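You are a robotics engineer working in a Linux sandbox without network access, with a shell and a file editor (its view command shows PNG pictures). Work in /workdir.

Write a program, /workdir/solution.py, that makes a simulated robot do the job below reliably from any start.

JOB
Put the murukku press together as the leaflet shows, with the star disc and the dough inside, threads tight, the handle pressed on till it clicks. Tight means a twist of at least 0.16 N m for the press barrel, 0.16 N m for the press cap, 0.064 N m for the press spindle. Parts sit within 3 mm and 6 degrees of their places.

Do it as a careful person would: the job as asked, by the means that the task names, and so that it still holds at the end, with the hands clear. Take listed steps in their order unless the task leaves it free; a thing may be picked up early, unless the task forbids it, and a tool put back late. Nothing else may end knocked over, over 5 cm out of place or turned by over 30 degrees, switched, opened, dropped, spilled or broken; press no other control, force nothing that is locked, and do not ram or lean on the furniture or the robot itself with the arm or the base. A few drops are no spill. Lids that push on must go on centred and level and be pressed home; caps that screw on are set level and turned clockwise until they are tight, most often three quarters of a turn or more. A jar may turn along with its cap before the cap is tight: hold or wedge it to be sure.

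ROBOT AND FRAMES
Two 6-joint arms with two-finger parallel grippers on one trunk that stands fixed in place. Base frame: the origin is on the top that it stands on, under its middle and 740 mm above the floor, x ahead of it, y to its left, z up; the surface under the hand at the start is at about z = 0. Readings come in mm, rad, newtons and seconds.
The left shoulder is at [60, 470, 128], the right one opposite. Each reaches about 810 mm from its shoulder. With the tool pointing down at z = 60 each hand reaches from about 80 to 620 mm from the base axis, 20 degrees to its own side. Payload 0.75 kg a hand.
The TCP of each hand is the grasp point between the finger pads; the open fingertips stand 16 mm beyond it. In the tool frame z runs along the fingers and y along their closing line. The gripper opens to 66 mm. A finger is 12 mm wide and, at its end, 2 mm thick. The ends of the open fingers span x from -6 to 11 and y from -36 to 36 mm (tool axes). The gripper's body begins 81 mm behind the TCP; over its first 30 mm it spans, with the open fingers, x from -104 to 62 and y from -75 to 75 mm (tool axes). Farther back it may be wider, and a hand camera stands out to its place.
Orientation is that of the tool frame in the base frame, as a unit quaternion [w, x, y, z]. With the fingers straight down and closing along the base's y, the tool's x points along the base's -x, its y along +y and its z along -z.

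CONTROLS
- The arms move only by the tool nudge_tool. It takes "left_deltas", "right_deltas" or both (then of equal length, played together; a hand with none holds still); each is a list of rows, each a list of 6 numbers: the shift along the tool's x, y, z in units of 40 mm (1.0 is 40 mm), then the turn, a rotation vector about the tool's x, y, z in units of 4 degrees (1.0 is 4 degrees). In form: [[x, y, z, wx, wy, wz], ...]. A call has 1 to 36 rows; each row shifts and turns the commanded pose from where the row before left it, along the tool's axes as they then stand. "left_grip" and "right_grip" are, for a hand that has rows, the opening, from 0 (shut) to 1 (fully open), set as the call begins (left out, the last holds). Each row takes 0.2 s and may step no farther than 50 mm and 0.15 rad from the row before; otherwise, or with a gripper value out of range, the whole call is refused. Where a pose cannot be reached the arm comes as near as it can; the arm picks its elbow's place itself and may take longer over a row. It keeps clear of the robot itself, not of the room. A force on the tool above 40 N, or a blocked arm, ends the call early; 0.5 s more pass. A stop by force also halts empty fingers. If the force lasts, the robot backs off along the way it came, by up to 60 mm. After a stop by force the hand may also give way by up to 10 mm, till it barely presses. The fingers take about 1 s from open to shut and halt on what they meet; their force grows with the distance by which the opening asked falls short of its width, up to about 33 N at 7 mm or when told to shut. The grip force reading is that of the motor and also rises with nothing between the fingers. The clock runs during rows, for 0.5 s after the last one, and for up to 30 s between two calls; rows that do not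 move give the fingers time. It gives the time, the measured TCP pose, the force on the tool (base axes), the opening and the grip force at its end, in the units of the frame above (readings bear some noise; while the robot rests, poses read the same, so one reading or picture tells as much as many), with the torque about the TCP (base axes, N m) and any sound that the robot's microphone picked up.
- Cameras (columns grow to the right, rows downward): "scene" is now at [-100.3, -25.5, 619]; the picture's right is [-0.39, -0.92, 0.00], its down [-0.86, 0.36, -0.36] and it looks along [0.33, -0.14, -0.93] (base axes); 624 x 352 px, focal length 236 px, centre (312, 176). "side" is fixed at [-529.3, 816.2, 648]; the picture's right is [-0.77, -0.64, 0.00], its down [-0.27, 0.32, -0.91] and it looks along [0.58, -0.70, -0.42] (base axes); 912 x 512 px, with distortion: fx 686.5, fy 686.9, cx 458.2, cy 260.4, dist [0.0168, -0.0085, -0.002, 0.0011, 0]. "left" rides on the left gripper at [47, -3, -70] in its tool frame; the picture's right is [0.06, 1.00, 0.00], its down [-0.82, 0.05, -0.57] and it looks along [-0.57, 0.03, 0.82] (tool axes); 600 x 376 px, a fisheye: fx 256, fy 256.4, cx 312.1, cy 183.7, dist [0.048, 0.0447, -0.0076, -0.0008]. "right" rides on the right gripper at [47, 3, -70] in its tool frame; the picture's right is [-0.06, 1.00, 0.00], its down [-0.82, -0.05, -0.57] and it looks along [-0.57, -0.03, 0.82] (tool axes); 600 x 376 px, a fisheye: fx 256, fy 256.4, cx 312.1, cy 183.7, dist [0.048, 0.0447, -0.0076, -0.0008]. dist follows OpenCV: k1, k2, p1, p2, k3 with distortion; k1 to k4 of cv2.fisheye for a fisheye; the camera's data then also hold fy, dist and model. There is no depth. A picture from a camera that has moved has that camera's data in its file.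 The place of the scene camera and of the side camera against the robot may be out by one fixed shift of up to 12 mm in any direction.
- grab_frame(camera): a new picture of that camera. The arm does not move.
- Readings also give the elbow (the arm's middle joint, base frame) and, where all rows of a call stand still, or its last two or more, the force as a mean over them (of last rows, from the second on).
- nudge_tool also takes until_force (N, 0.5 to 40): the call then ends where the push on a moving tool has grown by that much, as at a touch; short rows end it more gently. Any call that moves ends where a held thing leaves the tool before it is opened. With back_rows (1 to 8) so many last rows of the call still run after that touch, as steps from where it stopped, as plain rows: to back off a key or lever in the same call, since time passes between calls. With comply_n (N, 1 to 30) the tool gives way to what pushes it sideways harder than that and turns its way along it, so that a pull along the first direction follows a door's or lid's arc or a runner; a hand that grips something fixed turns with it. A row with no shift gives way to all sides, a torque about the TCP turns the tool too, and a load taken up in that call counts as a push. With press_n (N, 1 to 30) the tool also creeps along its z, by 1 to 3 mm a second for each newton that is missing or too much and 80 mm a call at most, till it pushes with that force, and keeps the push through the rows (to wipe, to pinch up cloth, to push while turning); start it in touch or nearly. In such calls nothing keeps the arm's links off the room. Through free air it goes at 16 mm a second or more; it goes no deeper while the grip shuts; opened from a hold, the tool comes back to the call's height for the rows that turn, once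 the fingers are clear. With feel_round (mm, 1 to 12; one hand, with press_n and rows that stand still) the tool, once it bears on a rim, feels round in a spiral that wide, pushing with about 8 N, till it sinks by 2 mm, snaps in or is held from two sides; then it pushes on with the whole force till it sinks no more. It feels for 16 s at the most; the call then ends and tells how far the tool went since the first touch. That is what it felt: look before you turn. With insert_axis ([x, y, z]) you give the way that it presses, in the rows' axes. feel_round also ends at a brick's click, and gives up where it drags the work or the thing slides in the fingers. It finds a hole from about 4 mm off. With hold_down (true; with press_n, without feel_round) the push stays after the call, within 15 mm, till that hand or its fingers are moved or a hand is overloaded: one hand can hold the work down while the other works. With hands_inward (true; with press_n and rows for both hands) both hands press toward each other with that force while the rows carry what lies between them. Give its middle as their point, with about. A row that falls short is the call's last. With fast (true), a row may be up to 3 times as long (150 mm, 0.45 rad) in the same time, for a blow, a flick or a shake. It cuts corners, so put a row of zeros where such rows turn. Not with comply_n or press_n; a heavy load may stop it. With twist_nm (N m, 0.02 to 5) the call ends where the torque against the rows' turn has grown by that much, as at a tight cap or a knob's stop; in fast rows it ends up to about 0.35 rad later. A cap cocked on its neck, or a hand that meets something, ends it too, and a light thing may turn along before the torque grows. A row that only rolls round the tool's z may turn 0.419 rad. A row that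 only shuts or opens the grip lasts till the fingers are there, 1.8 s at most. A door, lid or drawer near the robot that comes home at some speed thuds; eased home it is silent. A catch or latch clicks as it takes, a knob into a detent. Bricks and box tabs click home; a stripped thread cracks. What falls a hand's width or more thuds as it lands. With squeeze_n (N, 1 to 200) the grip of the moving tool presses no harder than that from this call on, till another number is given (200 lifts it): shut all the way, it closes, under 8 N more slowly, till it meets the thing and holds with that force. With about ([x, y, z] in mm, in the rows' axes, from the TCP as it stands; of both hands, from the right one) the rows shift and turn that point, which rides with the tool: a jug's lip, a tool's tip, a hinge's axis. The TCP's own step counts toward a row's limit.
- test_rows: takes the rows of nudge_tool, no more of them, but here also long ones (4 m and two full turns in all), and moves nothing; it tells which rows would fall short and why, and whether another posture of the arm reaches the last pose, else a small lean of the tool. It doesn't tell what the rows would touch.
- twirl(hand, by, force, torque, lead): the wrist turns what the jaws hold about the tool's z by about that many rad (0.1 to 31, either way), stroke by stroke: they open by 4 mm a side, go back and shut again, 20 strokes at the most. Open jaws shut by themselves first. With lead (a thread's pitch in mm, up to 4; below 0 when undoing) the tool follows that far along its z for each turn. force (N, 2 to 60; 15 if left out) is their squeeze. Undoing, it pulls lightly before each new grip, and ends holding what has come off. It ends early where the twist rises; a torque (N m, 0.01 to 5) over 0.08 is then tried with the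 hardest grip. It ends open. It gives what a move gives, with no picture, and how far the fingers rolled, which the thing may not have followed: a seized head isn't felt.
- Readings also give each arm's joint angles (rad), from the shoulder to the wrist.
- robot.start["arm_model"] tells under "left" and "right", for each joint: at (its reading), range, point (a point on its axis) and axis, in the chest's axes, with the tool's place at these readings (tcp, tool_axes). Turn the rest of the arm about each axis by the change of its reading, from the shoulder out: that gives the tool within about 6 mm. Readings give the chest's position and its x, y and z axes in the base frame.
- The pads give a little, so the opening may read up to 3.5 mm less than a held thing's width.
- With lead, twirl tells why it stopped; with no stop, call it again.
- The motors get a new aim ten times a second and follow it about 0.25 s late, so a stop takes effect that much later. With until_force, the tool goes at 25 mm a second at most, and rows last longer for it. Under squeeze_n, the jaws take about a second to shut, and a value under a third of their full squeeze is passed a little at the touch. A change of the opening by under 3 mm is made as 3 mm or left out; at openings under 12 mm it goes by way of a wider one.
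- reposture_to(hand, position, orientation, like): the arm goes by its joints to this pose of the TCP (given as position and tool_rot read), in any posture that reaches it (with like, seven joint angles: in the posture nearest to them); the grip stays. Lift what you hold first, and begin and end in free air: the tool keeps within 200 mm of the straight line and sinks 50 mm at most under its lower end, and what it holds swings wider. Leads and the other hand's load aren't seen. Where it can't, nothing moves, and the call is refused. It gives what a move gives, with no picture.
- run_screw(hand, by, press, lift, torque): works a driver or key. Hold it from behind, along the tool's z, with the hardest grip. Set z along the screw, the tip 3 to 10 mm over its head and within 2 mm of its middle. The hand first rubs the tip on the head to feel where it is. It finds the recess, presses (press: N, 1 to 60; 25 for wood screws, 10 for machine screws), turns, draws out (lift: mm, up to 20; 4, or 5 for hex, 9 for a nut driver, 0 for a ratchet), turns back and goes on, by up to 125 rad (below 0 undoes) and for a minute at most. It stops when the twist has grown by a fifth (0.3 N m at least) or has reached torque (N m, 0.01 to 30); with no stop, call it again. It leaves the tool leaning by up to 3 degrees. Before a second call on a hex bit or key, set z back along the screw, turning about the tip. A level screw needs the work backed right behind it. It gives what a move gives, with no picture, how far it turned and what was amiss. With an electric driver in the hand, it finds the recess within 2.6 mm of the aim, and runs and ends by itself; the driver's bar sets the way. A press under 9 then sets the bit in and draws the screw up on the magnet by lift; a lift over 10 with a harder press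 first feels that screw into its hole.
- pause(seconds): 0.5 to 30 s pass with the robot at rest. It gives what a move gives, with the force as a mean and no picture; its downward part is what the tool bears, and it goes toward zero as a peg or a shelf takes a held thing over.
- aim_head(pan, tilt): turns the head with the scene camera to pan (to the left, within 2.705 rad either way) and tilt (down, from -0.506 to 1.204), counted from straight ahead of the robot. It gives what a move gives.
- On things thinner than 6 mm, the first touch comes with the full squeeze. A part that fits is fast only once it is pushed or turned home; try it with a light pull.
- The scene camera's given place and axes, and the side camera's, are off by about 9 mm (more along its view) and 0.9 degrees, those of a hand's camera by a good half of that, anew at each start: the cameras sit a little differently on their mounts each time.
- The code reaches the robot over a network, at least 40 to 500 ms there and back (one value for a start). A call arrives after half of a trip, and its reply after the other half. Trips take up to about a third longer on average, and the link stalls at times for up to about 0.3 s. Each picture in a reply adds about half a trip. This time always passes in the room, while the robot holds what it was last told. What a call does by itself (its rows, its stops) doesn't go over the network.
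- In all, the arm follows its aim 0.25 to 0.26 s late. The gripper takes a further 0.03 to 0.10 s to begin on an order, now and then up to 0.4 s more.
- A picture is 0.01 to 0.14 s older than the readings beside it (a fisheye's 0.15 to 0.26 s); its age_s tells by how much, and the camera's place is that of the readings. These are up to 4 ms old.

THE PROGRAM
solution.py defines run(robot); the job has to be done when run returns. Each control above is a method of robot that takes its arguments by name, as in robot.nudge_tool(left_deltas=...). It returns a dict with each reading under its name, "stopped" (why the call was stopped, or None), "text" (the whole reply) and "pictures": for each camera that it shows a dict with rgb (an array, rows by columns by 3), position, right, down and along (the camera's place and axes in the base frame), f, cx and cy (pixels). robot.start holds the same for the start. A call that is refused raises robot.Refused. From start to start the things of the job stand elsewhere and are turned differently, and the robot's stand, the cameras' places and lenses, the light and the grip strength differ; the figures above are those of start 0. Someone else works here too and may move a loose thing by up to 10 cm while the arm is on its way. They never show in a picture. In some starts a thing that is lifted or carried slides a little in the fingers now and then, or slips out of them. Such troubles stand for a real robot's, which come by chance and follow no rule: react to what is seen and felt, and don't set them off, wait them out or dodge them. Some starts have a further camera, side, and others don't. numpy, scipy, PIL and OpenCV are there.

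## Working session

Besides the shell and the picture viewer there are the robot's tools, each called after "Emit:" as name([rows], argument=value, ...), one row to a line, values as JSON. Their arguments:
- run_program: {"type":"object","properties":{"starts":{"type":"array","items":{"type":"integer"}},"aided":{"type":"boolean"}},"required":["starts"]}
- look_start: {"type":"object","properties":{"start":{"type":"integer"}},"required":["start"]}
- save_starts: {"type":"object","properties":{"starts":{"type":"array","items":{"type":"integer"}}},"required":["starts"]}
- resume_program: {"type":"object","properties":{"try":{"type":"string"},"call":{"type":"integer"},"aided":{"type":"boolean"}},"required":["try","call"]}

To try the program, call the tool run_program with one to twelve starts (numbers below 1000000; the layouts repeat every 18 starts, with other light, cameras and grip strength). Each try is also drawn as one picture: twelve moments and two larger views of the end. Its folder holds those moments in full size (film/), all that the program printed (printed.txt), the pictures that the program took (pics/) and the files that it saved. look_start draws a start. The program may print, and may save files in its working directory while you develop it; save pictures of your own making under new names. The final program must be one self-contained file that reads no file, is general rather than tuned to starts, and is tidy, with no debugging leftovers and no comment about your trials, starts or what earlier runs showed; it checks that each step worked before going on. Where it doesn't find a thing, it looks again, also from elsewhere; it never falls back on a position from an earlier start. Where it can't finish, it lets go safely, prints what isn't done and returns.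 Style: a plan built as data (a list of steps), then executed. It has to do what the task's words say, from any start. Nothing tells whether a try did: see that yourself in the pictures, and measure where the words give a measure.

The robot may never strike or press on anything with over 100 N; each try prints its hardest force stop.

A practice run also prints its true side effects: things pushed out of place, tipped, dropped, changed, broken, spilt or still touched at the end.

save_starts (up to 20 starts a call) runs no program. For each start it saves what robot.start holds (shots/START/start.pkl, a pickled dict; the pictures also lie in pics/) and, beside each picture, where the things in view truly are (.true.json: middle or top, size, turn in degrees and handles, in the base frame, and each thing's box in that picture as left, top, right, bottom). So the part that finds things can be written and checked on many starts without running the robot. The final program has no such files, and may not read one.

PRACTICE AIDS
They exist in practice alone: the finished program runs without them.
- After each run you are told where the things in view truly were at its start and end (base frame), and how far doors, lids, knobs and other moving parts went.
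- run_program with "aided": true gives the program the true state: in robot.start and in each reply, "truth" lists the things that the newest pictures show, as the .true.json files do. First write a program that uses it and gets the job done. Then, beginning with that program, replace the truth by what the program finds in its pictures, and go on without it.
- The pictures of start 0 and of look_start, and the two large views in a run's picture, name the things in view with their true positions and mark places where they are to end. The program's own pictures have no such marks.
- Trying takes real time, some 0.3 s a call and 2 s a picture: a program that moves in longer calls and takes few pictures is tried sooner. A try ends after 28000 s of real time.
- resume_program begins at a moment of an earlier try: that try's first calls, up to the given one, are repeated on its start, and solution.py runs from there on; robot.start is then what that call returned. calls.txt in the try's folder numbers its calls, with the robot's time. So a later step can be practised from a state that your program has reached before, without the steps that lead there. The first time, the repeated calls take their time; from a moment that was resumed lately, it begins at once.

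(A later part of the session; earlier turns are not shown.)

Emit:
run_program(starts=[60,62,63,64,65,66,68], aided=true)

```text
start 60: the program ran to its end; ended at 15 s after 14 calls; force stops 0; side effects: none; picture: runs/057_start60/film.png
truly, at the start (base frame, mm): press foot ring middle [104.0, 12.0, 12.0], turned -81.0 degrees; star disc middle [20.0, 223.0, 28.0], turned -85.0 degrees; roll of dough middle [177.0, 268.0, 40.0], turned -89.0 degrees; press piston middle [67.0, -160.0, 16.0], turned -66.0 degrees; press barrel middle [131.0, 130.0, 53.0], turned -103.0 degrees; press cap middle [-29.0, -282.0, 13.0], turned -60.0 degrees; press spindle middle [203.0, -135.0, 63.0], turned -88.0 degrees; press handle middle [207.0, -250.0, 28.0], turned -88.0 degrees; murukku press leaflet middle [366.0, 98.0, 133.0], turned -91.0 degrees; spindle holder middle [205.0, -210.0, 19.0], turned -88.0 degrees; steel saucer middle [177.0, 268.0, 6.0], turned -89.0 degrees; ribbon disc middle [27.0, 141.0, 28.0], turned -85.0 degrees; disc holder middle [20.0, 223.0, 13.0], turned -85.0 degrees; fine-hole disc middle [14.0, 306.0, 28.0], turned -85.0 degrees
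truly, at the end (base frame, mm): press foot ring middle [104.0, 12.0, 12.0], turned -81.0 degrees; star disc middle [20.0, 223.0, 28.0], turned -85.0 degrees; roll of dough middle [177.0, 268.0, 40.0], turned -89.0 degrees; press piston middle [67.0, -160.0, 16.0], turned -66.0 degrees; press barrel middle [131.0, 130.0, 53.0], turned -103.0 degrees; press cap middle [-29.0, -282.0, 13.0], turned -60.0 degrees; press spindle middle [203.0, -135.0, 63.0], turned -88.0 degrees; press handle middle [207.0, -250.0, 28.0], turned -88.0 degrees; steel saucer middle [177.0, 268.0, 6.0], turned -89.0 degrees; spindle holder middle [205.0, -210.0, 19.0], turned -88.0 degrees; fine-hole disc middle [14.0, 306.0, 28.0], turned -85.0 degrees; disc holder middle [20.0, 223.0, 13.0], turned -85.0 degrees; ribbon disc middle [27.0, 141.0, 28.0], turned -85.0 degrees; murukku press leaflet middle [366.0, 98.0, 133.0], turned -91.0 degrees
  ~~~~~~~~~~~~^^^^^^^^^^^^^^^^
  File "solution.py", line 1123, in matches
    return [sight.search()[1] for sight in sights if sight.telling]
            ~~~~~~~~~~~~^^
TypeError: _se2() missing 1 required positional argument: 'c'

@10 ~~~~^^^^^^^^^^^^^^^^
  File "solution.py", line 1148, in follow
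    match = self.allow_for(thing, picture, lambda: thing.unsettle(6, 8))
  File "solution.py", line 1127, in allow_for
    near, tight = self.matches(thing, picture), self.belief.P.copy()
                  ~~~~~~~~~~~~^^^^^^^^^^^^^^^^
  File "solution.py", line 1123, in matches
    return [sight.search()[1] for sight in sights if sight.telling]
            ~~~~~~~~~~~~^^
TypeError: _se2() missing 1 required positional argument: 'c'

@10 find the parts: _se2() missing 1 required positional argument: 'c'
@11 ~~~~^^^^^^^^^^^^^^^^
  File "solution.py", line 1148, in follow
    match = self.allow_for(thing, picture, lambda: thing.unsettle(6, 8))
  File "solution.py", line 1127, in allow_for
    near, tight = self.matches(thing, picture), self.belief.P.copy()
                  ~~~~~~~~~~~~^^^^^^^^^^^^^^^^
  File "solution.py", line 1123, in matches
    return [sight.search()[1] for sight in sights if sight.telling]
            ~~~~~~~~~~~~^^
TypeError: _se2() missing 1 required positional argument: 'c'

@11 ~~~~^^^^^^^^^^^^^^^^
  File "solution.py", line 1148, in follow
    match = self.allow_for(thing, picture, lambda: thing.unsettle(6, 8))
  File "solution.py", line 1127, in allow_for
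    near, tight = self.matches(thing, picture), self.belief.P.copy()
                  ~~~~~~~~~~~~^^^^^^^^^^^^^^^^
  File "solution.py", line 1123, in matches
    return [sight.search()[1] for sight in sights if sight.telling]
            ~~~~~~~~~~~~^^
TypeError: _se2() missing 1 required positional argument: 'c'

@11 find the parts: _se2() missing 1 required positional argument: 'c'
@12 ~~~~^^^^^^^^^^^^^^^^
  File "solution.py", line 1148, in follow
    match = self.allow_for(thing, picture, lambda: thing.unsettle(6, 8))
  File "solution.py", line 1127, in allow_for
    near, tight = self.matches(thing, picture), self.belief.P.copy()
                  ~~~~~~~~~~~~^^^^^^^^^^^^^^^^
  File "solution.py", line 1123, in matches
    return [sight.search()[1] for sight in sights if sight.telling]
            ~~~~~~~~~~~~^^
TypeError: _se2() missing 1 required positional argument: 'c'

@14 Not done: find the parts; stand the ring where both hands reach it; lay the star disc into the ring;

start 62: the program ran to its end; ended at 14 s after 14 calls; force stops 0; side effects: none; picture: runs/057_start62/film.png
truly, at the start (base frame, mm): press foot ring middle [114.0, -23.0, 12.0], turned -101.0 degrees; star disc middle [22.0, 217.0, 28.0], turned -116.0 degrees; roll of dough middle [224.0, 286.0, 40.0], turned -75.0 degrees; press piston middle [-17.0, -161.0, 16.0], turned -96.0 degrees; press barrel middle [229.0, 112.0, 53.0], turned -91.0 degrees; press cap middle [-8.0, -288.0, 13.0], turned -62.0 degrees; press spindle middle [259.0, -150.0, 63.0], turned -95.0 degrees; press handle middle [248.0, -265.0, 28.0], turned -95.0 degrees; murukku press leaflet middle [465.0, -5.0, 133.0], turned -102.0 degrees; steel saucer middle [224.0, 286.0, 6.0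], turned -75.0 degrees; spindle holder middle [252.0, -225.0, 19.0], turned -95.0 degrees; fine-hole disc middle [59.0, 292.0, 28.0], turned -116.0 degrees; disc holder middle [22.0, 217.0, 13.0], turned -116.0 degrees; ribbon disc middle [-15.0, 143.0, 28.0], turned -116.0 degrees
truly, at the end (base frame, mm): press foot ring middle [114.0, -23.0, 12.0], turned -101.0 degrees; star disc middle [22.0, 217.0, 28.0], turned -116.0 degrees; roll of dough middle [224.0, 286.0, 40.0], turned -75.0 degrees; press piston middle [-17.0, -161.0, 16.0], turned -96.0 degrees; press barrel middle [229.0, 112.0, 53.0], turned -91.0 degrees; press cap middle [-8.0, -288.0, 13.0], turned -62.0 degrees; press spindle middle [259.0, -150.0, 63.0], turned -95.0 degrees; press handle middle [248.0, -265.0, 28.0], turned -95.0 degrees; fine-hole disc middle [59.0, 292.0, 28.0], turned -116.0 degrees; steel saucer middle [224.0, 286.0, 6.0], turned -75.0 degrees; spindle holder middle [252.0, -225.0, 19.0], turned -95.0 degrees; disc holder middle [22.0, 217.0, 13.0], turned -116.0 degrees; ribbon disc middle [-15.0, 143.0, 28.0], turned -116.0 degrees; murukku press leaflet middle [465.0, -5.0, 133.0], turned -102.0 degrees
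  ~~~~~~~~~~~~^^^^^^^^^^^^^^^^
  File "solution.py", line 1123, in matches
    return [sight.search()[1] for sight in sights if sight.telling]
            ~~~~~~~~~~~~^^
TypeError: _se2() missing 1 required positional argument: 'c'

@10 ~~~~^^^^^^^^^^^^^^^^
  File "solution.py", line 1148, in follow
    match = self.allow_for(thing, picture, lambda: thing.unsettle(6, 8))
  File "solution.py", line 1127, in allow_for
    near, tight = self.matches(thing, picture), self.belief.P.copy()
                  ~~~~~~~~~~~~^^^^^^^^^^^^^^^^
  File "solution.py", line 1123, in matches
    return [sight.search()[1] for sight in sights if sight.telling]
            ~~~~~~~~~~~~^^
TypeError: _se2() missing 1 required positional argument: 'c'

@10 find the parts: _se2() missing 1 required positional argument: 'c'
@11 ~~~~^^^^^^^^^^^^^^^^
  File "solution.py", line 1148, in follow
    match = self.allow_for(thing, picture, lambda: thing.unsettle(6, 8))
  File "solution.py", line 1127, in allow_for
    near, tight = self.matches(thing, picture), self.belief.P.copy()
                  ~~~~~~~~~~~~^^^^^^^^^^^^^^^^
  File "solution.py", line 1123, in matches
    return [sight.search()[1] for sight in sights if sight.telling]
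            ~~~~~~~~~~~~^^
TypeError: _se2() missing 1 required positional argument: 'c'

@11 ~~~~^^^^^^^^^^^^^^^^
  File "solution.py", line 1148, in follow
    match = self.allow_for(thing, picture, lambda: thing.unsettle(6, 8))
  File "solution.py", line 1127, in allow_for
    near, tight = self.matches(thing, picture), self.belief.P.copy()
                  ~~~~~~~~~~~~^^^^^^^^^^^^^^^^
  File "solution.py", line 1123, in matches
    return [sight.search()[1] for sight in sights if sight.telling]
            ~~~~~~~~~~~~^^
TypeError: _se2() missing 1 required positional argument: 'c'

@11 find the parts: _se2() missing 1 required positional argument: 'c'
@12 ~~~~^^^^^^^^^^^^^^^^
  File "solution.py", line 1148, in follow
    match = self.allow_for(thing, picture, lambda: thing.unsettle(6, 8))
  File "solution.py", line 1127, in allow_for
    near, tight = self.matches(thing, picture), self.belief.P.copy()
                  ~~~~~~~~~~~~^^^^^^^^^^^^^^^^
  File "solution.py", line 1123, in matches
    return [sight.search()[1] for sight in sights if sight.telling]
            ~~~~~~~~~~~~^^
TypeError: _se2() missing 1 required positional argument: 'c'

@14 Not done: find the parts; stand the ring where both hands reach it; lay the star disc into the ring;

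start 63: the program ran to its end; ended at 15 s after 14 calls; force stops 0; side effects: none; picture: runs/057_start63/film.png
truly, at the start (base frame, mm): press foot ring middle [176.0, -45.0, 12.0], turned -98.0 degrees; star disc middle [68.0, 202.0, 28.0], turned -91.0 degrees; roll of dough middle [203.0, 308.0, 40.0], turned -87.0 degrees; press piston middle [-10.0, -218.0, 16.0], turned -92.0 degrees; press barrel middle [213.0, 99.0, 53.0], turned -108.0 degrees; press cap middle [39.0, -300.0, 13.0], turned -60.0 degrees; press spindle middle [211.0, -174.0, 63.0], turned -100.0 degrees; press handle middle [190.0, -287.0, 28.0], turned -100.0 degrees; murukku press leaflet middle [445.0, 36.0, 133.0], turned -79.0 degrees; spindle holder middle [198.0, -247.0, 19.0], turned -100.0 degrees; steel saucer middle [203.0, 308.0, 6.0], turned -87.0 degrees; fine-hole disc middle [69.0, 285.0, 28.0], turned -91.0 degrees; disc holder middle [68.0, 202.0, 13.0], turned -91.0 degrees; ribbon disc middle [67.0, 119.0, 28.0], turned -91.0 degrees
truly, at the end (base frame, mm): press foot ring middle [176.0, -45.0, 12.0], turned -98.0 degrees; star disc middle [68.0, 202.0, 28.0], turned -91.0 degrees; roll of dough middle [203.0, 308.0, 40.0], turned -87.0 degrees; press piston middle [-10.0, -218.0, 16.0], turned -92.0 degrees; press barrel middle [213.0, 99.0, 53.0], turned -108.0 degrees; press cap middle [39.0, -300.0, 13.0], turned -60.0 degrees; press spindle middle [211.0, -174.0, 63.0], turned -100.0 degrees; press handle middle [190.0, -287.0, 28.0], turned -100.0 degrees; fine-hole disc middle [69.0, 285.0, 28.0], turned -91.0 degrees; spindle holder middle [198.0, -247.0, 19.0], turned -100.0 degrees; steel saucer middle [203.0, 308.0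, 6.0], turned -87.0 degrees; disc holder middle [68.0, 202.0, 13.0], turned -91.0 degrees; ribbon disc middle [67.0, 119.0, 28.0], turned -91.0 degrees; murukku press leaflet middle [445.0, 36.0, 133.0], turned -79.0 degrees
  ~~~~~~~~~~~~^^^^^^^^^^^^^^^^
  File "solution.py", line 1123, in matches
    return [sight.search()[1] for sight in sights if sight.telling]
            ~~~~~~~~~~~~^^
TypeError: _se2() missing 1 required positional argument: 'c'

@10 ~~~~^^^^^^^^^^^^^^^^
  File "solution.py", line 1148, in follow
    match = self.allow_for(thing, picture, lambda: thing.unsettle(6, 8))
  File "solution.py", line 1127, in allow_for
    near, tight = self.matches(thing, picture), self.belief.P.copy()
                  ~~~~~~~~~~~~^^^^^^^^^^^^^^^^
  File "solution.py", line 1123, in matches
    return [sight.search()[1] for sight in sights if sight.telling]
            ~~~~~~~~~~~~^^
TypeError: _se2() missing 1 required positional argument: 'c'

@10 find the parts: _se2() missing 1 required positional argument: 'c'
@11 ~~~~^^^^^^^^^^^^^^^^
  File "solution.py", line 1148, in follow
    match = self.allow_for(thing, picture, lambda: thing.unsettle(6, 8))
  File "solution.py", line 1127, in allow_for
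    near, tight = self.matches(thing, picture), self.belief.P.copy()
                  ~~~~~~~~~~~~^^^^^^^^^^^^^^^^
  File "solution.py", line 1123, in matches
    return [sight.search()[1] for sight in sights if sight.telling]
            ~~~~~~~~~~~~^^
TypeError: _se2() missing 1 required positional argument: 'c'

@11 ~~~~^^^^^^^^^^^^^^^^
  File "solution.py", line 1148, in follow
    match = self.allow_for(thing, picture, lambda: thing.unsettle(6, 8))
  File "solution.py", line 1127, in allow_for
    near, tight = self.matches(thing, picture), self.belief.P.copy()
                  ~~~~~~~~~~~~^^^^^^^^^^^^^^^^
  File "solution.py", line 1123, in matches
    return [sight.search()[1] for sight in sights if sight.telling]
            ~~~~~~~~~~~~^^
TypeError: _se2() missing 1 required positional argument: 'c'

@11 find the parts: _se2() missing 1 required positional argument: 'c'
@12 ~~~~^^^^^^^^^^^^^^^^
  File "solution.py", line 1148, in follow
    match = self.allow_for(thing, picture, lambda: thing.unsettle(6, 8))
  File "solution.py", line 1127, in allow_for
    near, tight = self.matches(thing, picture), self.belief.P.copy()
                  ~~~~~~~~~~~~^^^^^^^^^^^^^^^^
  File "solution.py", line 1123, in matches
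    return [sight.search()[1] for sight in sights if sight.telling]
            ~~~~~~~~~~~~^^
TypeError: _se2() missing 1 required positional argument: 'c'

@14 Not done: find the parts; stand the ring where both hands reach it; lay the star disc into the ring;

start 64: the program ran to its end; ended at 16 s after 14 calls; force stops 0; side effects: none; picture: runs/057_start64/film.png
truly, at the start (base frame, mm): press foot ring middle [188.0, 62.0, 12.0], turned -105.0 degrees; star disc middle [29.0, 210.0, 28.0], turned -81.0 degrees; roll of dough middle [323.0, 367.0, 40.0], turned -119.0 degrees; press piston middle [98.0, -90.0, 16.0], turned -120.0 degrees; press barrel middle [209.0, 195.0, 53.0], turned -83.0 degrees; press cap middle [-39.0, -184.0, 13.0], turned -93.0 degrees; press spindle middle [219.0, -72.0, 63.0], turned -102.0 degrees; press handle middle [196.0, -185.0, 28.0], turned -102.0 degrees; steel saucer middle [323.0, 367.0, 6.0], turned -119.0 degrees; spindle holder middle [204.0, -146.0, 19.0], turned -102.0 degrees
truly, at the end (base frame, mm): press foot ring middle [188.0, 62.0, 12.0], turned -105.0 degrees; star disc middle [29.0, 210.0, 28.0], turned -81.0 degrees; roll of dough middle [323.0, 367.0, 40.0], turned -119.0 degrees; press piston middle [98.0, -90.0, 16.0], turned -120.0 degrees; press barrel middle [209.0, 195.0, 53.0], turned -83.0 degrees; press cap middle [-39.0, -184.0, 13.0], turned -93.0 degrees; press spindle middle [219.0, -72.0, 63.0], turned -102.0 degrees; press handle middle [196.0, -185.0, 28.0], turned -102.0 degrees; fine-hole disc middle [16.0, 292.0, 28.0], turned -81.0 degrees; spindle holder middle [204.0, -146.0, 19.0], turned -102.0 degrees; disc holder middle [29.0, 210.0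, 13.0], turned -81.0 degrees; ribbon disc middle [42.0, 128.0, 28.0], turned -81.0 degrees; steel saucer middle [323.0, 367.0, 6.0], turned -119.0 degrees; murukku press leaflet middle [414.0, 23.0, 133.0], turned -96.0 degrees
  ~~~~~~~~~~~~^^^^^^^^^^^^^^^^
  File "solution.py", line 1123, in matches
    return [sight.search()[1] for sight in sights if sight.telling]
            ~~~~~~~~~~~~^^
TypeError: _se2() missing 1 required positional argument: 'c'

@10 ~~~~^^^^^^^^^^^^^^^^
  File "solution.py", line 1148, in follow
    match = self.allow_for(thing, picture, lambda: thing.unsettle(6, 8))
  File "solution.py", line 1127, in allow_for
    near, tight = self.matches(thing, picture), self.belief.P.copy()
                  ~~~~~~~~~~~~^^^^^^^^^^^^^^^^
  File "solution.py", line 1123, in matches
    return [sight.search()[1] for sight in sights if sight.telling]
            ~~~~~~~~~~~~^^
TypeError: _se2() missing 1 required positional argument: 'c'

@10 find the parts: _se2() missing 1 required positional argument: 'c'
@11 ~~~~^^^^^^^^^^^^^^^^
  File "solution.py", line 1148, in follow
    match = self.allow_for(thing, picture, lambda: thing.unsettle(6, 8))
  File "solution.py", line 1127, in allow_for
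    near, tight = self.matches(thing, picture), self.belief.P.copy()
                  ~~~~~~~~~~~~^^^^^^^^^^^^^^^^
  File "solution.py", line 1123, in matches
    return [sight.search()[1] for sight in sights if sight.telling]
            ~~~~~~~~~~~~^^
TypeError: _se2() missing 1 required positional argument: 'c'

@11 ~~~~^^^^^^^^^^^^^^^^
  File "solution.py", line 1148, in follow
    match = self.allow_for(thing, picture, lambda: thing.unsettle(6, 8))
  File "solution.py", line 1127, in allow_for
    near, tight = self.matches(thing, picture), self.belief.P.copy()
                  ~~~~~~~~~~~~^^^^^^^^^^^^^^^^
  File "solution.py", line 1123, in matches
    return [sight.search()[1] for sight in sights if sight.telling]
            ~~~~~~~~~~~~^^
TypeError: _se2() missing 1 required positional argument: 'c'

@11 find the parts: _se2() missing 1 required positional argument: 'c'
@12 ~~~~^^^^^^^^^^^^^^^^
  File "solution.py", line 1148, in follow
    match = self.allow_for(thing, picture, lambda: thing.unsettle(6, 8))
  File "solution.py", line 1127, in allow_for
    near, tight = self.matches(thing, picture), self.belief.P.copy()
                  ~~~~~~~~~~~~^^^^^^^^^^^^^^^^
  File "solution.py", line 1123, in matches
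    return [sight.search()[1] for sight in sights if sight.telling]
            ~~~~~~~~~~~~^^
TypeError: _se2() missing 1 required positional argument: 'c'

@14 Not done: find the parts; stand the ring where both hands reach it; lay the star disc into the ring;

start 65: the program ran to its end; ended at 15 s after 14 calls; force stops 0; side effects: none; picture: runs/057_start65/film.png
truly, at the start (base frame, mm): press foot ring middle [158.0, -60.0, 12.0], turned -87.0 degrees; star disc middle [30.0, 230.0, 28.0], turned -91.0 degrees; roll of dough middle [280.0, 225.0, 40.0], turned -61.0 degrees; press piston middle [16.0, -155.0, 16.0], turned -115.0 degrees; press barrel middle [209.0, 74.0, 53.0], turned -66.0 degrees; press cap middle [-8.0, -297.0, 13.0], turned -78.0 degrees; press spindle middle [206.0, -201.0, 63.0], turned -103.0 degrees; press handle middle [179.0, -313.0, 28.0], turned -103.0 degrees; murukku press leaflet middle [427.0, -145.0, 133.0], turned -87.0 degrees; steel saucer middle [280.0, 225.0, 6.0], turned -61.0 degrees; spindle holder middle [189.0, -274.0, 19.0], turned -103.0 degrees; ribbon disc middle [29.0, 147.0, 28.0], turned -91.0 degrees; disc holder middle [30.0, 230.0, 13.0], turned -91.0 degrees; fine-hole disc middle [32.0, 313.0, 28.0], turned -91.0 degrees
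truly, at the end (base frame, mm): press foot ring middle [158.0, -60.0, 12.0], turned -87.0 degrees; star disc middle [30.0, 230.0, 28.0], turned -91.0 degrees; roll of dough middle [280.0, 225.0, 40.0], turned -61.0 degrees; press piston middle [16.0, -155.0, 16.0], turned -115.0 degrees; press barrel middle [209.0, 74.0, 53.0], turned -66.0 degrees; press cap middle [-8.0, -297.0, 13.0], turned -78.0 degrees; press spindle middle [206.0, -201.0, 63.0], turned -103.0 degrees; press handle middle [179.0, -313.0, 28.0], turned -103.0 degrees; spindle holder middle [189.0, -274.0, 19.0], turned -103.0 degrees; fine-hole disc middle [32.0, 313.0, 28.0], turned -91.0 degrees; disc holder middle [30.0, 230.0, 13.0], turned -91.0 degrees; steel saucer middle [280.0, 225.0, 6.0], turned -61.0 degrees; ribbon disc middle [29.0, 147.0, 28.0], turned -91.0 degrees; murukku press leaflet middle [427.0, -145.0, 133.0], turned -87.0 degrees
  ~~~~~~~~~~~~^^^^^^^^^^^^^^^^
  File "solution.py", line 1123, in matches
    return [sight.search()[1] for sight in sights if sight.telling]
            ~~~~~~~~~~~~^^
TypeError: _se2() missing 1 required positional argument: 'c'

@10 ~~~~^^^^^^^^^^^^^^^^
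  File "solution.py", line 1148, in follow
    match = self.allow_for(thing, picture, lambda: thing.unsettle(6, 8))
  File "solution.py", line 1127, in allow_for
    near, tight = self.matches(thing, picture), self.belief.P.copy()
                  ~~~~~~~~~~~~^^^^^^^^^^^^^^^^
  File "solution.py", line 1123, in matches
    return [sight.search()[1] for sight in sights if sight.telling]
            ~~~~~~~~~~~~^^
TypeError: _se2() missing 1 required positional argument: 'c'

@10 find the parts: _se2() missing 1 required positional argument: 'c'
@11 ~~~~^^^^^^^^^^^^^^^^
  File "solution.py", line 1148, in follow
    match = self.allow_for(thing, picture, lambda: thing.unsettle(6, 8))
  File "solution.py", line 1127, in allow_for
    near, tight = self.matches(thing, picture), self.belief.P.copy()
                  ~~~~~~~~~~~~^^^^^^^^^^^^^^^^
  File "solution.py", line 1123, in matches
    return [sight.search()[1] for sight in sights if sight.telling]
            ~~~~~~~~~~~~^^
TypeError: _se2() missing 1 required positional argument: 'c'

@11 ~~~~^^^^^^^^^^^^^^^^
  File "solution.py", line 1148, in follow
    match = self.allow_for(thing, picture, lambda: thing.unsettle(6, 8))
  File "solution.py", line 1127, in allow_for
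    near, tight = self.matches(thing, picture), self.belief.P.copy()
                  ~~~~~~~~~~~~^^^^^^^^^^^^^^^^
  File "solution.py", line 1123, in matches
    return [sight.search()[1] for sight in sights if sight.telling]
            ~~~~~~~~~~~~^^
TypeError: _se2() missing 1 required positional argument: 'c'

@11 find the parts: _se2() missing 1 required positional argument: 'c'
@12 ~~~~^^^^^^^^^^^^^^^^
  File "solution.py", line 1148, in follow
    match = self.allow_for(thing, picture, lambda: thing.unsettle(6, 8))
  File "solution.py", line 1127, in allow_for
    near, tight = self.matches(thing, picture), self.belief.P.copy()
                  ~~~~~~~~~~~~^^^^^^^^^^^^^^^^
  File "solution.py", line 1123, in matches
    return [sight.search()[1] for sight in sights if sight.telling]
            ~~~~~~~~~~~~^^
TypeError: _se2() missing 1 required positional argument: 'c'

@14 Not done: find the parts; stand the ring where both hands reach it; lay the star disc into the ring;

start 66: the program ran to its end; ended at 15 s after 14 calls; force stops 0; side effects: none; picture: runs/057_start66/film.png
truly, at the start (base frame, mm): press foot ring middle [128.0, -20.0, 12.0], turned -54.0 degrees; star disc middle [7.0, 208.0, 28.0], turned -94.0 degrees; roll of dough middle [167.0, 305.0, 40.0], turned -91.0 degrees; press piston middle [-74.0, -104.0, 16.0], turned -104.0 degrees; press barrel middle [206.0, 176.0, 53.0], turned -78.0 degrees; press cap middle [-3.0, -304.0, 13.0], turned -120.0 degrees; press spindle middle [199.0, -159.0, 63.0], turned -119.0 degrees; press handle middle [143.0, -259.0, 28.0], turned -119.0 degrees; murukku press leaflet middle [416.0, -52.0, 133.0], turned -102.0 degrees; spindle holder middle [162.0, -224.0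, 19.0], turned -119.0 degrees; steel saucer middle [167.0, 305.0, 6.0], turned -91.0 degrees; ribbon disc middle [2.0, 125.0, 28.0], turned -94.0 degrees; disc holder middle [7.0, 208.0, 13.0], turned -94.0 degrees; fine-hole disc middle [12.0, 291.0, 28.0], turned -94.0 degrees
truly, at the end (base frame, mm): press foot ring middle [128.0, -20.0, 12.0], turned -54.0 degrees; star disc middle [7.0, 208.0, 28.0], turned -94.0 degrees; roll of dough middle [167.0, 305.0, 40.0], turned -91.0 degrees; press piston middle [-74.0, -104.0, 16.0], turned -104.0 degrees; press barrel middle [206.0, 176.0, 53.0], turned -78.0 degrees; press cap middle [-3.0, -304.0, 13.0], turned -120.0 degrees; press spindle middle [199.0, -159.0, 63.0], turned -119.0 degrees; press handle middle [143.0, -259.0, 28.0], turned -119.0 degrees; spindle holder middle [162.0, -224.0, 19.0], turned -119.0 degrees; steel saucer middle [167.0, 305.0, 6.0], turned -91.0 degrees; fine-hole disc middle [12.0, 291.0, 28.0], turned -94.0 degrees; disc holder middle [7.0, 208.0, 13.0], turned -94.0 degrees; ribbon disc middle [2.0, 125.0, 28.0], turned -94.0 degrees; murukku press leaflet middle [416.0, -52.0, 133.0], turned -102.0 degrees
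  ~~~~~~~~~~~~^^^^^^^^^^^^^^^^
  File "solution.py", line 1123, in matches
    return [sight.search()[1] for sight in sights if sight.telling]
            ~~~~~~~~~~~~^^
TypeError: _se2() missing 1 required positional argument: 'c'

@10 ~~~~^^^^^^^^^^^^^^^^
  File "solution.py", line 1148, in follow
    match = self.allow_for(thing, picture, lambda: thing.unsettle(6, 8))
  File "solution.py", line 1127, in allow_for
    near, tight = self.matches(thing, picture), self.belief.P.copy()
                  ~~~~~~~~~~~~^^^^^^^^^^^^^^^^
  File "solution.py", line 1123, in matches
    return [sight.search()[1] for sight in sights if sight.telling]
            ~~~~~~~~~~~~^^
TypeError: _se2() missing 1 required positional argument: 'c'

@10 find the parts: _se2() missing 1 required positional argument: 'c'
@11 ~~~~^^^^^^^^^^^^^^^^
  File "solution.py", line 1148, in follow
    match = self.allow_for(thing, picture, lambda: thing.unsettle(6, 8))
  File "solution.py", line 1127, in allow_for
    near, tight = self.matches(thing, picture), self.belief.P.copy()
                  ~~~~~~~~~~~~^^^^^^^^^^^^^^^^
  File "solution.py", line 1123, in matches
    return [sight.search()[1] for sight in sights if sight.telling]
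            ~~~~~~~~~~~~^^
TypeError: _se2() missing 1 required positional argument: 'c'

@11 ~~~~^^^^^^^^^^^^^^^^
  File "solution.py", line 1148, in follow
    match = self.allow_for(thing, picture, lambda: thing.unsettle(6, 8))
  File "solution.py", line 1127, in allow_for
    near, tight = self.matches(thing, picture), self.belief.P.copy()
                  ~~~~~~~~~~~~^^^^^^^^^^^^^^^^
  File "solution.py", line 1123, in matches
    return [sight.search()[1] for sight in sights if sight.telling]
            ~~~~~~~~~~~~^^
TypeError: _se2() missing 1 required positional argument: 'c'

@11 find the parts: _se2() missing 1 required positional argument: 'c'
@12 ~~~~^^^^^^^^^^^^^^^^
  File "solution.py", line 1148, in follow
    match = self.allow_for(thing, picture, lambda: thing.unsettle(6, 8))
  File "solution.py", line 1127, in allow_for
    near, tight = self.matches(thing, picture), self.belief.P.copy()
                  ~~~~~~~~~~~~^^^^^^^^^^^^^^^^
  File "solution.py", line 1123, in matches
    return [sight.search()[1] for sight in sights if sight.telling]
            ~~~~~~~~~~~~^^
TypeError: _se2() missing 1 required positional argument: 'c'

@14 Not done: find the parts; stand the ring where both hands reach it; lay the star disc into the ring;

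start 68: the program ran to its end; ended at 15 s after 14 calls; force stops 0; side effects: none; picture: runs/057_start68/film.png
truly, at the start (base frame, mm): press foot ring middle [143.0, 78.0, 12.0], turned -75.0 degrees; star disc middle [29.0, 229.0, 28.0], turned -87.0 degrees; roll of dough middle [231.0, 350.0, 40.0], turned -105.0 degrees; press piston middle [20.0, -100.0, 16.0], turned -65.0 degrees; press barrel middle [222.0, 223.0, 53.0], turned -67.0 degrees; press cap middle [31.0, -232.0, 13.0], turned -127.0 degrees; press spindle middle [145.0, -99.0, 63.0], turned -94.0 degrees; press handle middle [136.0, -214.0, 28.0], turned -94.0 degrees; steel saucer middle [231.0, 350.0, 6.0], turned -105.0 degrees; fine-hole disc middle [25.0, 312.0, 28.0], turned -87.0 degrees; murukku press leaflet middle [426.0, -81.0, 133.0], turned -107.0 degrees; disc holder middle [29.0, 229.0, 13.0], turned -87.0 degrees; spindle holder middle [139.0, -174.0, 19.0], turned -94.0 degrees; ribbon disc middle [34.0, 146.0, 28.0], turned -87.0 degrees
truly, at the end (base frame, mm): press foot ring middle [143.0, 78.0, 12.0], turned -75.0 degrees; star disc middle [29.0, 229.0, 28.0], turned -87.0 degrees; roll of dough middle [231.0, 350.0, 40.0], turned -105.0 degrees; press piston middle [20.0, -100.0, 16.0], turned -65.0 degrees; press barrel middle [222.0, 223.0, 53.0], turned -67.0 degrees; press cap middle [31.0, -232.0, 13.0], turned -127.0 degrees; press spindle middle [145.0, -99.0, 63.0], turned -94.0 degrees; press handle middle [136.0, -214.0, 28.0], turned -94.0 degrees; spindle holder middle [139.0, -174.0, 19.0], turned -94.0 degrees; fine-hole disc middle [25.0, 312.0, 28.0], turned -87.0 degrees; steel saucer middle [231.0, 350.0, 6.0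], turned -105.0 degrees; disc holder middle [29.0, 229.0, 13.0], turned -87.0 degrees; ribbon disc middle [34.0, 146.0, 28.0], turned -87.0 degrees; murukku press leaflet middle [426.0, -81.0, 133.0], turned -107.0 degrees
  ~~~~~~~~~~~~^^^^^^^^^^^^^^^^
  File "solution.py", line 1123, in matches
    return [sight.search()[1] for sight in sights if sight.telling]
            ~~~~~~~~~~~~^^
TypeError: _se2() missing 1 required positional argument: 'c'

@10 ~~~~^^^^^^^^^^^^^^^^
  File "solution.py", line 1148, in follow
    match = self.allow_for(thing, picture, lambda: thing.unsettle(6, 8))
  File "solution.py", line 1127, in allow_for
    near, tight = self.matches(thing, picture), self.belief.P.copy()
                  ~~~~~~~~~~~~^^^^^^^^^^^^^^^^
  File "solution.py", line 1123, in matches
    return [sight.search()[1] for sight in sights if sight.telling]
            ~~~~~~~~~~~~^^
TypeError: _se2() missing 1 required positional argument: 'c'

@10 find the parts: _se2() missing 1 required positional argument: 'c'
@11 ~~~~^^^^^^^^^^^^^^^^
  File "solution.py", line 1148, in follow
    match = self.allow_for(thing, picture, lambda: thing.unsettle(6, 8))
  File "solution.py", line 1127, in allow_for
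    near, tight = self.matches(thing, picture), self.belief.P.copy()
                  ~~~~~~~~~~~~^^^^^^^^^^^^^^^^
  File "solution.py", line 1123, in matches
    return [sight.search()[1] for sight in sights if sight.telling]
            ~~~~~~~~~~~~^^
TypeError: _se2() missing 1 required positional argument: 'c'

@11 ~~~~^^^^^^^^^^^^^^^^
  File "solution.py", line 1148, in follow
    match = self.allow_for(thing, picture, lambda: thing.unsettle(6, 8))
  File "solution.py", line 1127, in allow_for
    near, tight = self.matches(thing, picture), self.belief.P.copy()
                  ~~~~~~~~~~~~^^^^^^^^^^^^^^^^
  File "solution.py", line 1123, in matches
    return [sight.search()[1] for sight in sights if sight.telling]
            ~~~~~~~~~~~~^^
TypeError: _se2() missing 1 required positional argument: 'c'

@11 find the parts: _se2() missing 1 required positional argument: 'c'
@12 ~~~~^^^^^^^^^^^^^^^^
  File "solution.py", line 1148, in follow
    match = self.allow_for(thing, picture, lambda: thing.unsettle(6, 8))
  File "solution.py", line 1127, in allow_for
    near, tight = self.matches(thing, picture), self.belief.P.copy()
                  ~~~~~~~~~~~~^^^^^^^^^^^^^^^^
  File "solution.py", line 1123, in matches
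    return [sight.search()[1] for sight in sights if sight.telling]
            ~~~~~~~~~~~~^^
TypeError: _se2() missing 1 required positional argument: 'c'

@14 Not done: find the parts; stand the ring where both hands reach it; lay the star disc into the ring;
```

```bash
cd /workdir && grep -n "_se2" -A6 dev/hook.py && cat dev/d3d.py
```

```text
47:def _se2(self,c):
48-    r=_se(self,c); _MATCH.setdefault(self.thing.name,[]).append((r[1],self.coverage)); return r
49:Sight.search=_se2
50-def _short(n): return n[:4]+'H'*('holder' in n)
51-_update=World.update
52-def _logged_update(self,picture,sought=()):
53-    if REC is None: return _update(self,picture,sought)
54-    _os.makedirs('looks',exist_ok=True); name=f'looks/{REC.n:03d}_{picture.camera}'
55-    maps,picture.maps=picture.maps,{}
# practice only: let chosen parts go just over the press, off its axis, to exercise the recovery
DROP3={'disc':[(3,18)]}
_bring3=Job.bring
def _bring4(self,arm,thing):
    goal=_bring3(self,arm,thing)
    if not DROP3.get(thing.name): return goal
    rng=np.random.default_rng(int(abs(arm.links.read[0])*1e6)); d=rng.uniform(*DROP3[thing.name].pop(0)); a=rng.uniform(0,7); h=rng.uniform(0,8)
    arm.slide(goal(PARTS[thing.name].entry+h)); arm.reach(goal(PARTS[thing.name].entry+h).shifted(d*heading(a)),2)
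    arm.hand.held=None; arm.send([arm.command]*4,**{arm.side+'_grip':1.0}); arm.hand.held,arm.hand.held_width=thing,np.inf
    self.robot.grab_frame(camera='scene')
    raise Failed(f'TEST DROP {thing.name} d={d:.0f} h={h:.0f} -> {ty(thing.name,"ring")}')
Job.bring=_bring4
del PLAN[3:-1]
```

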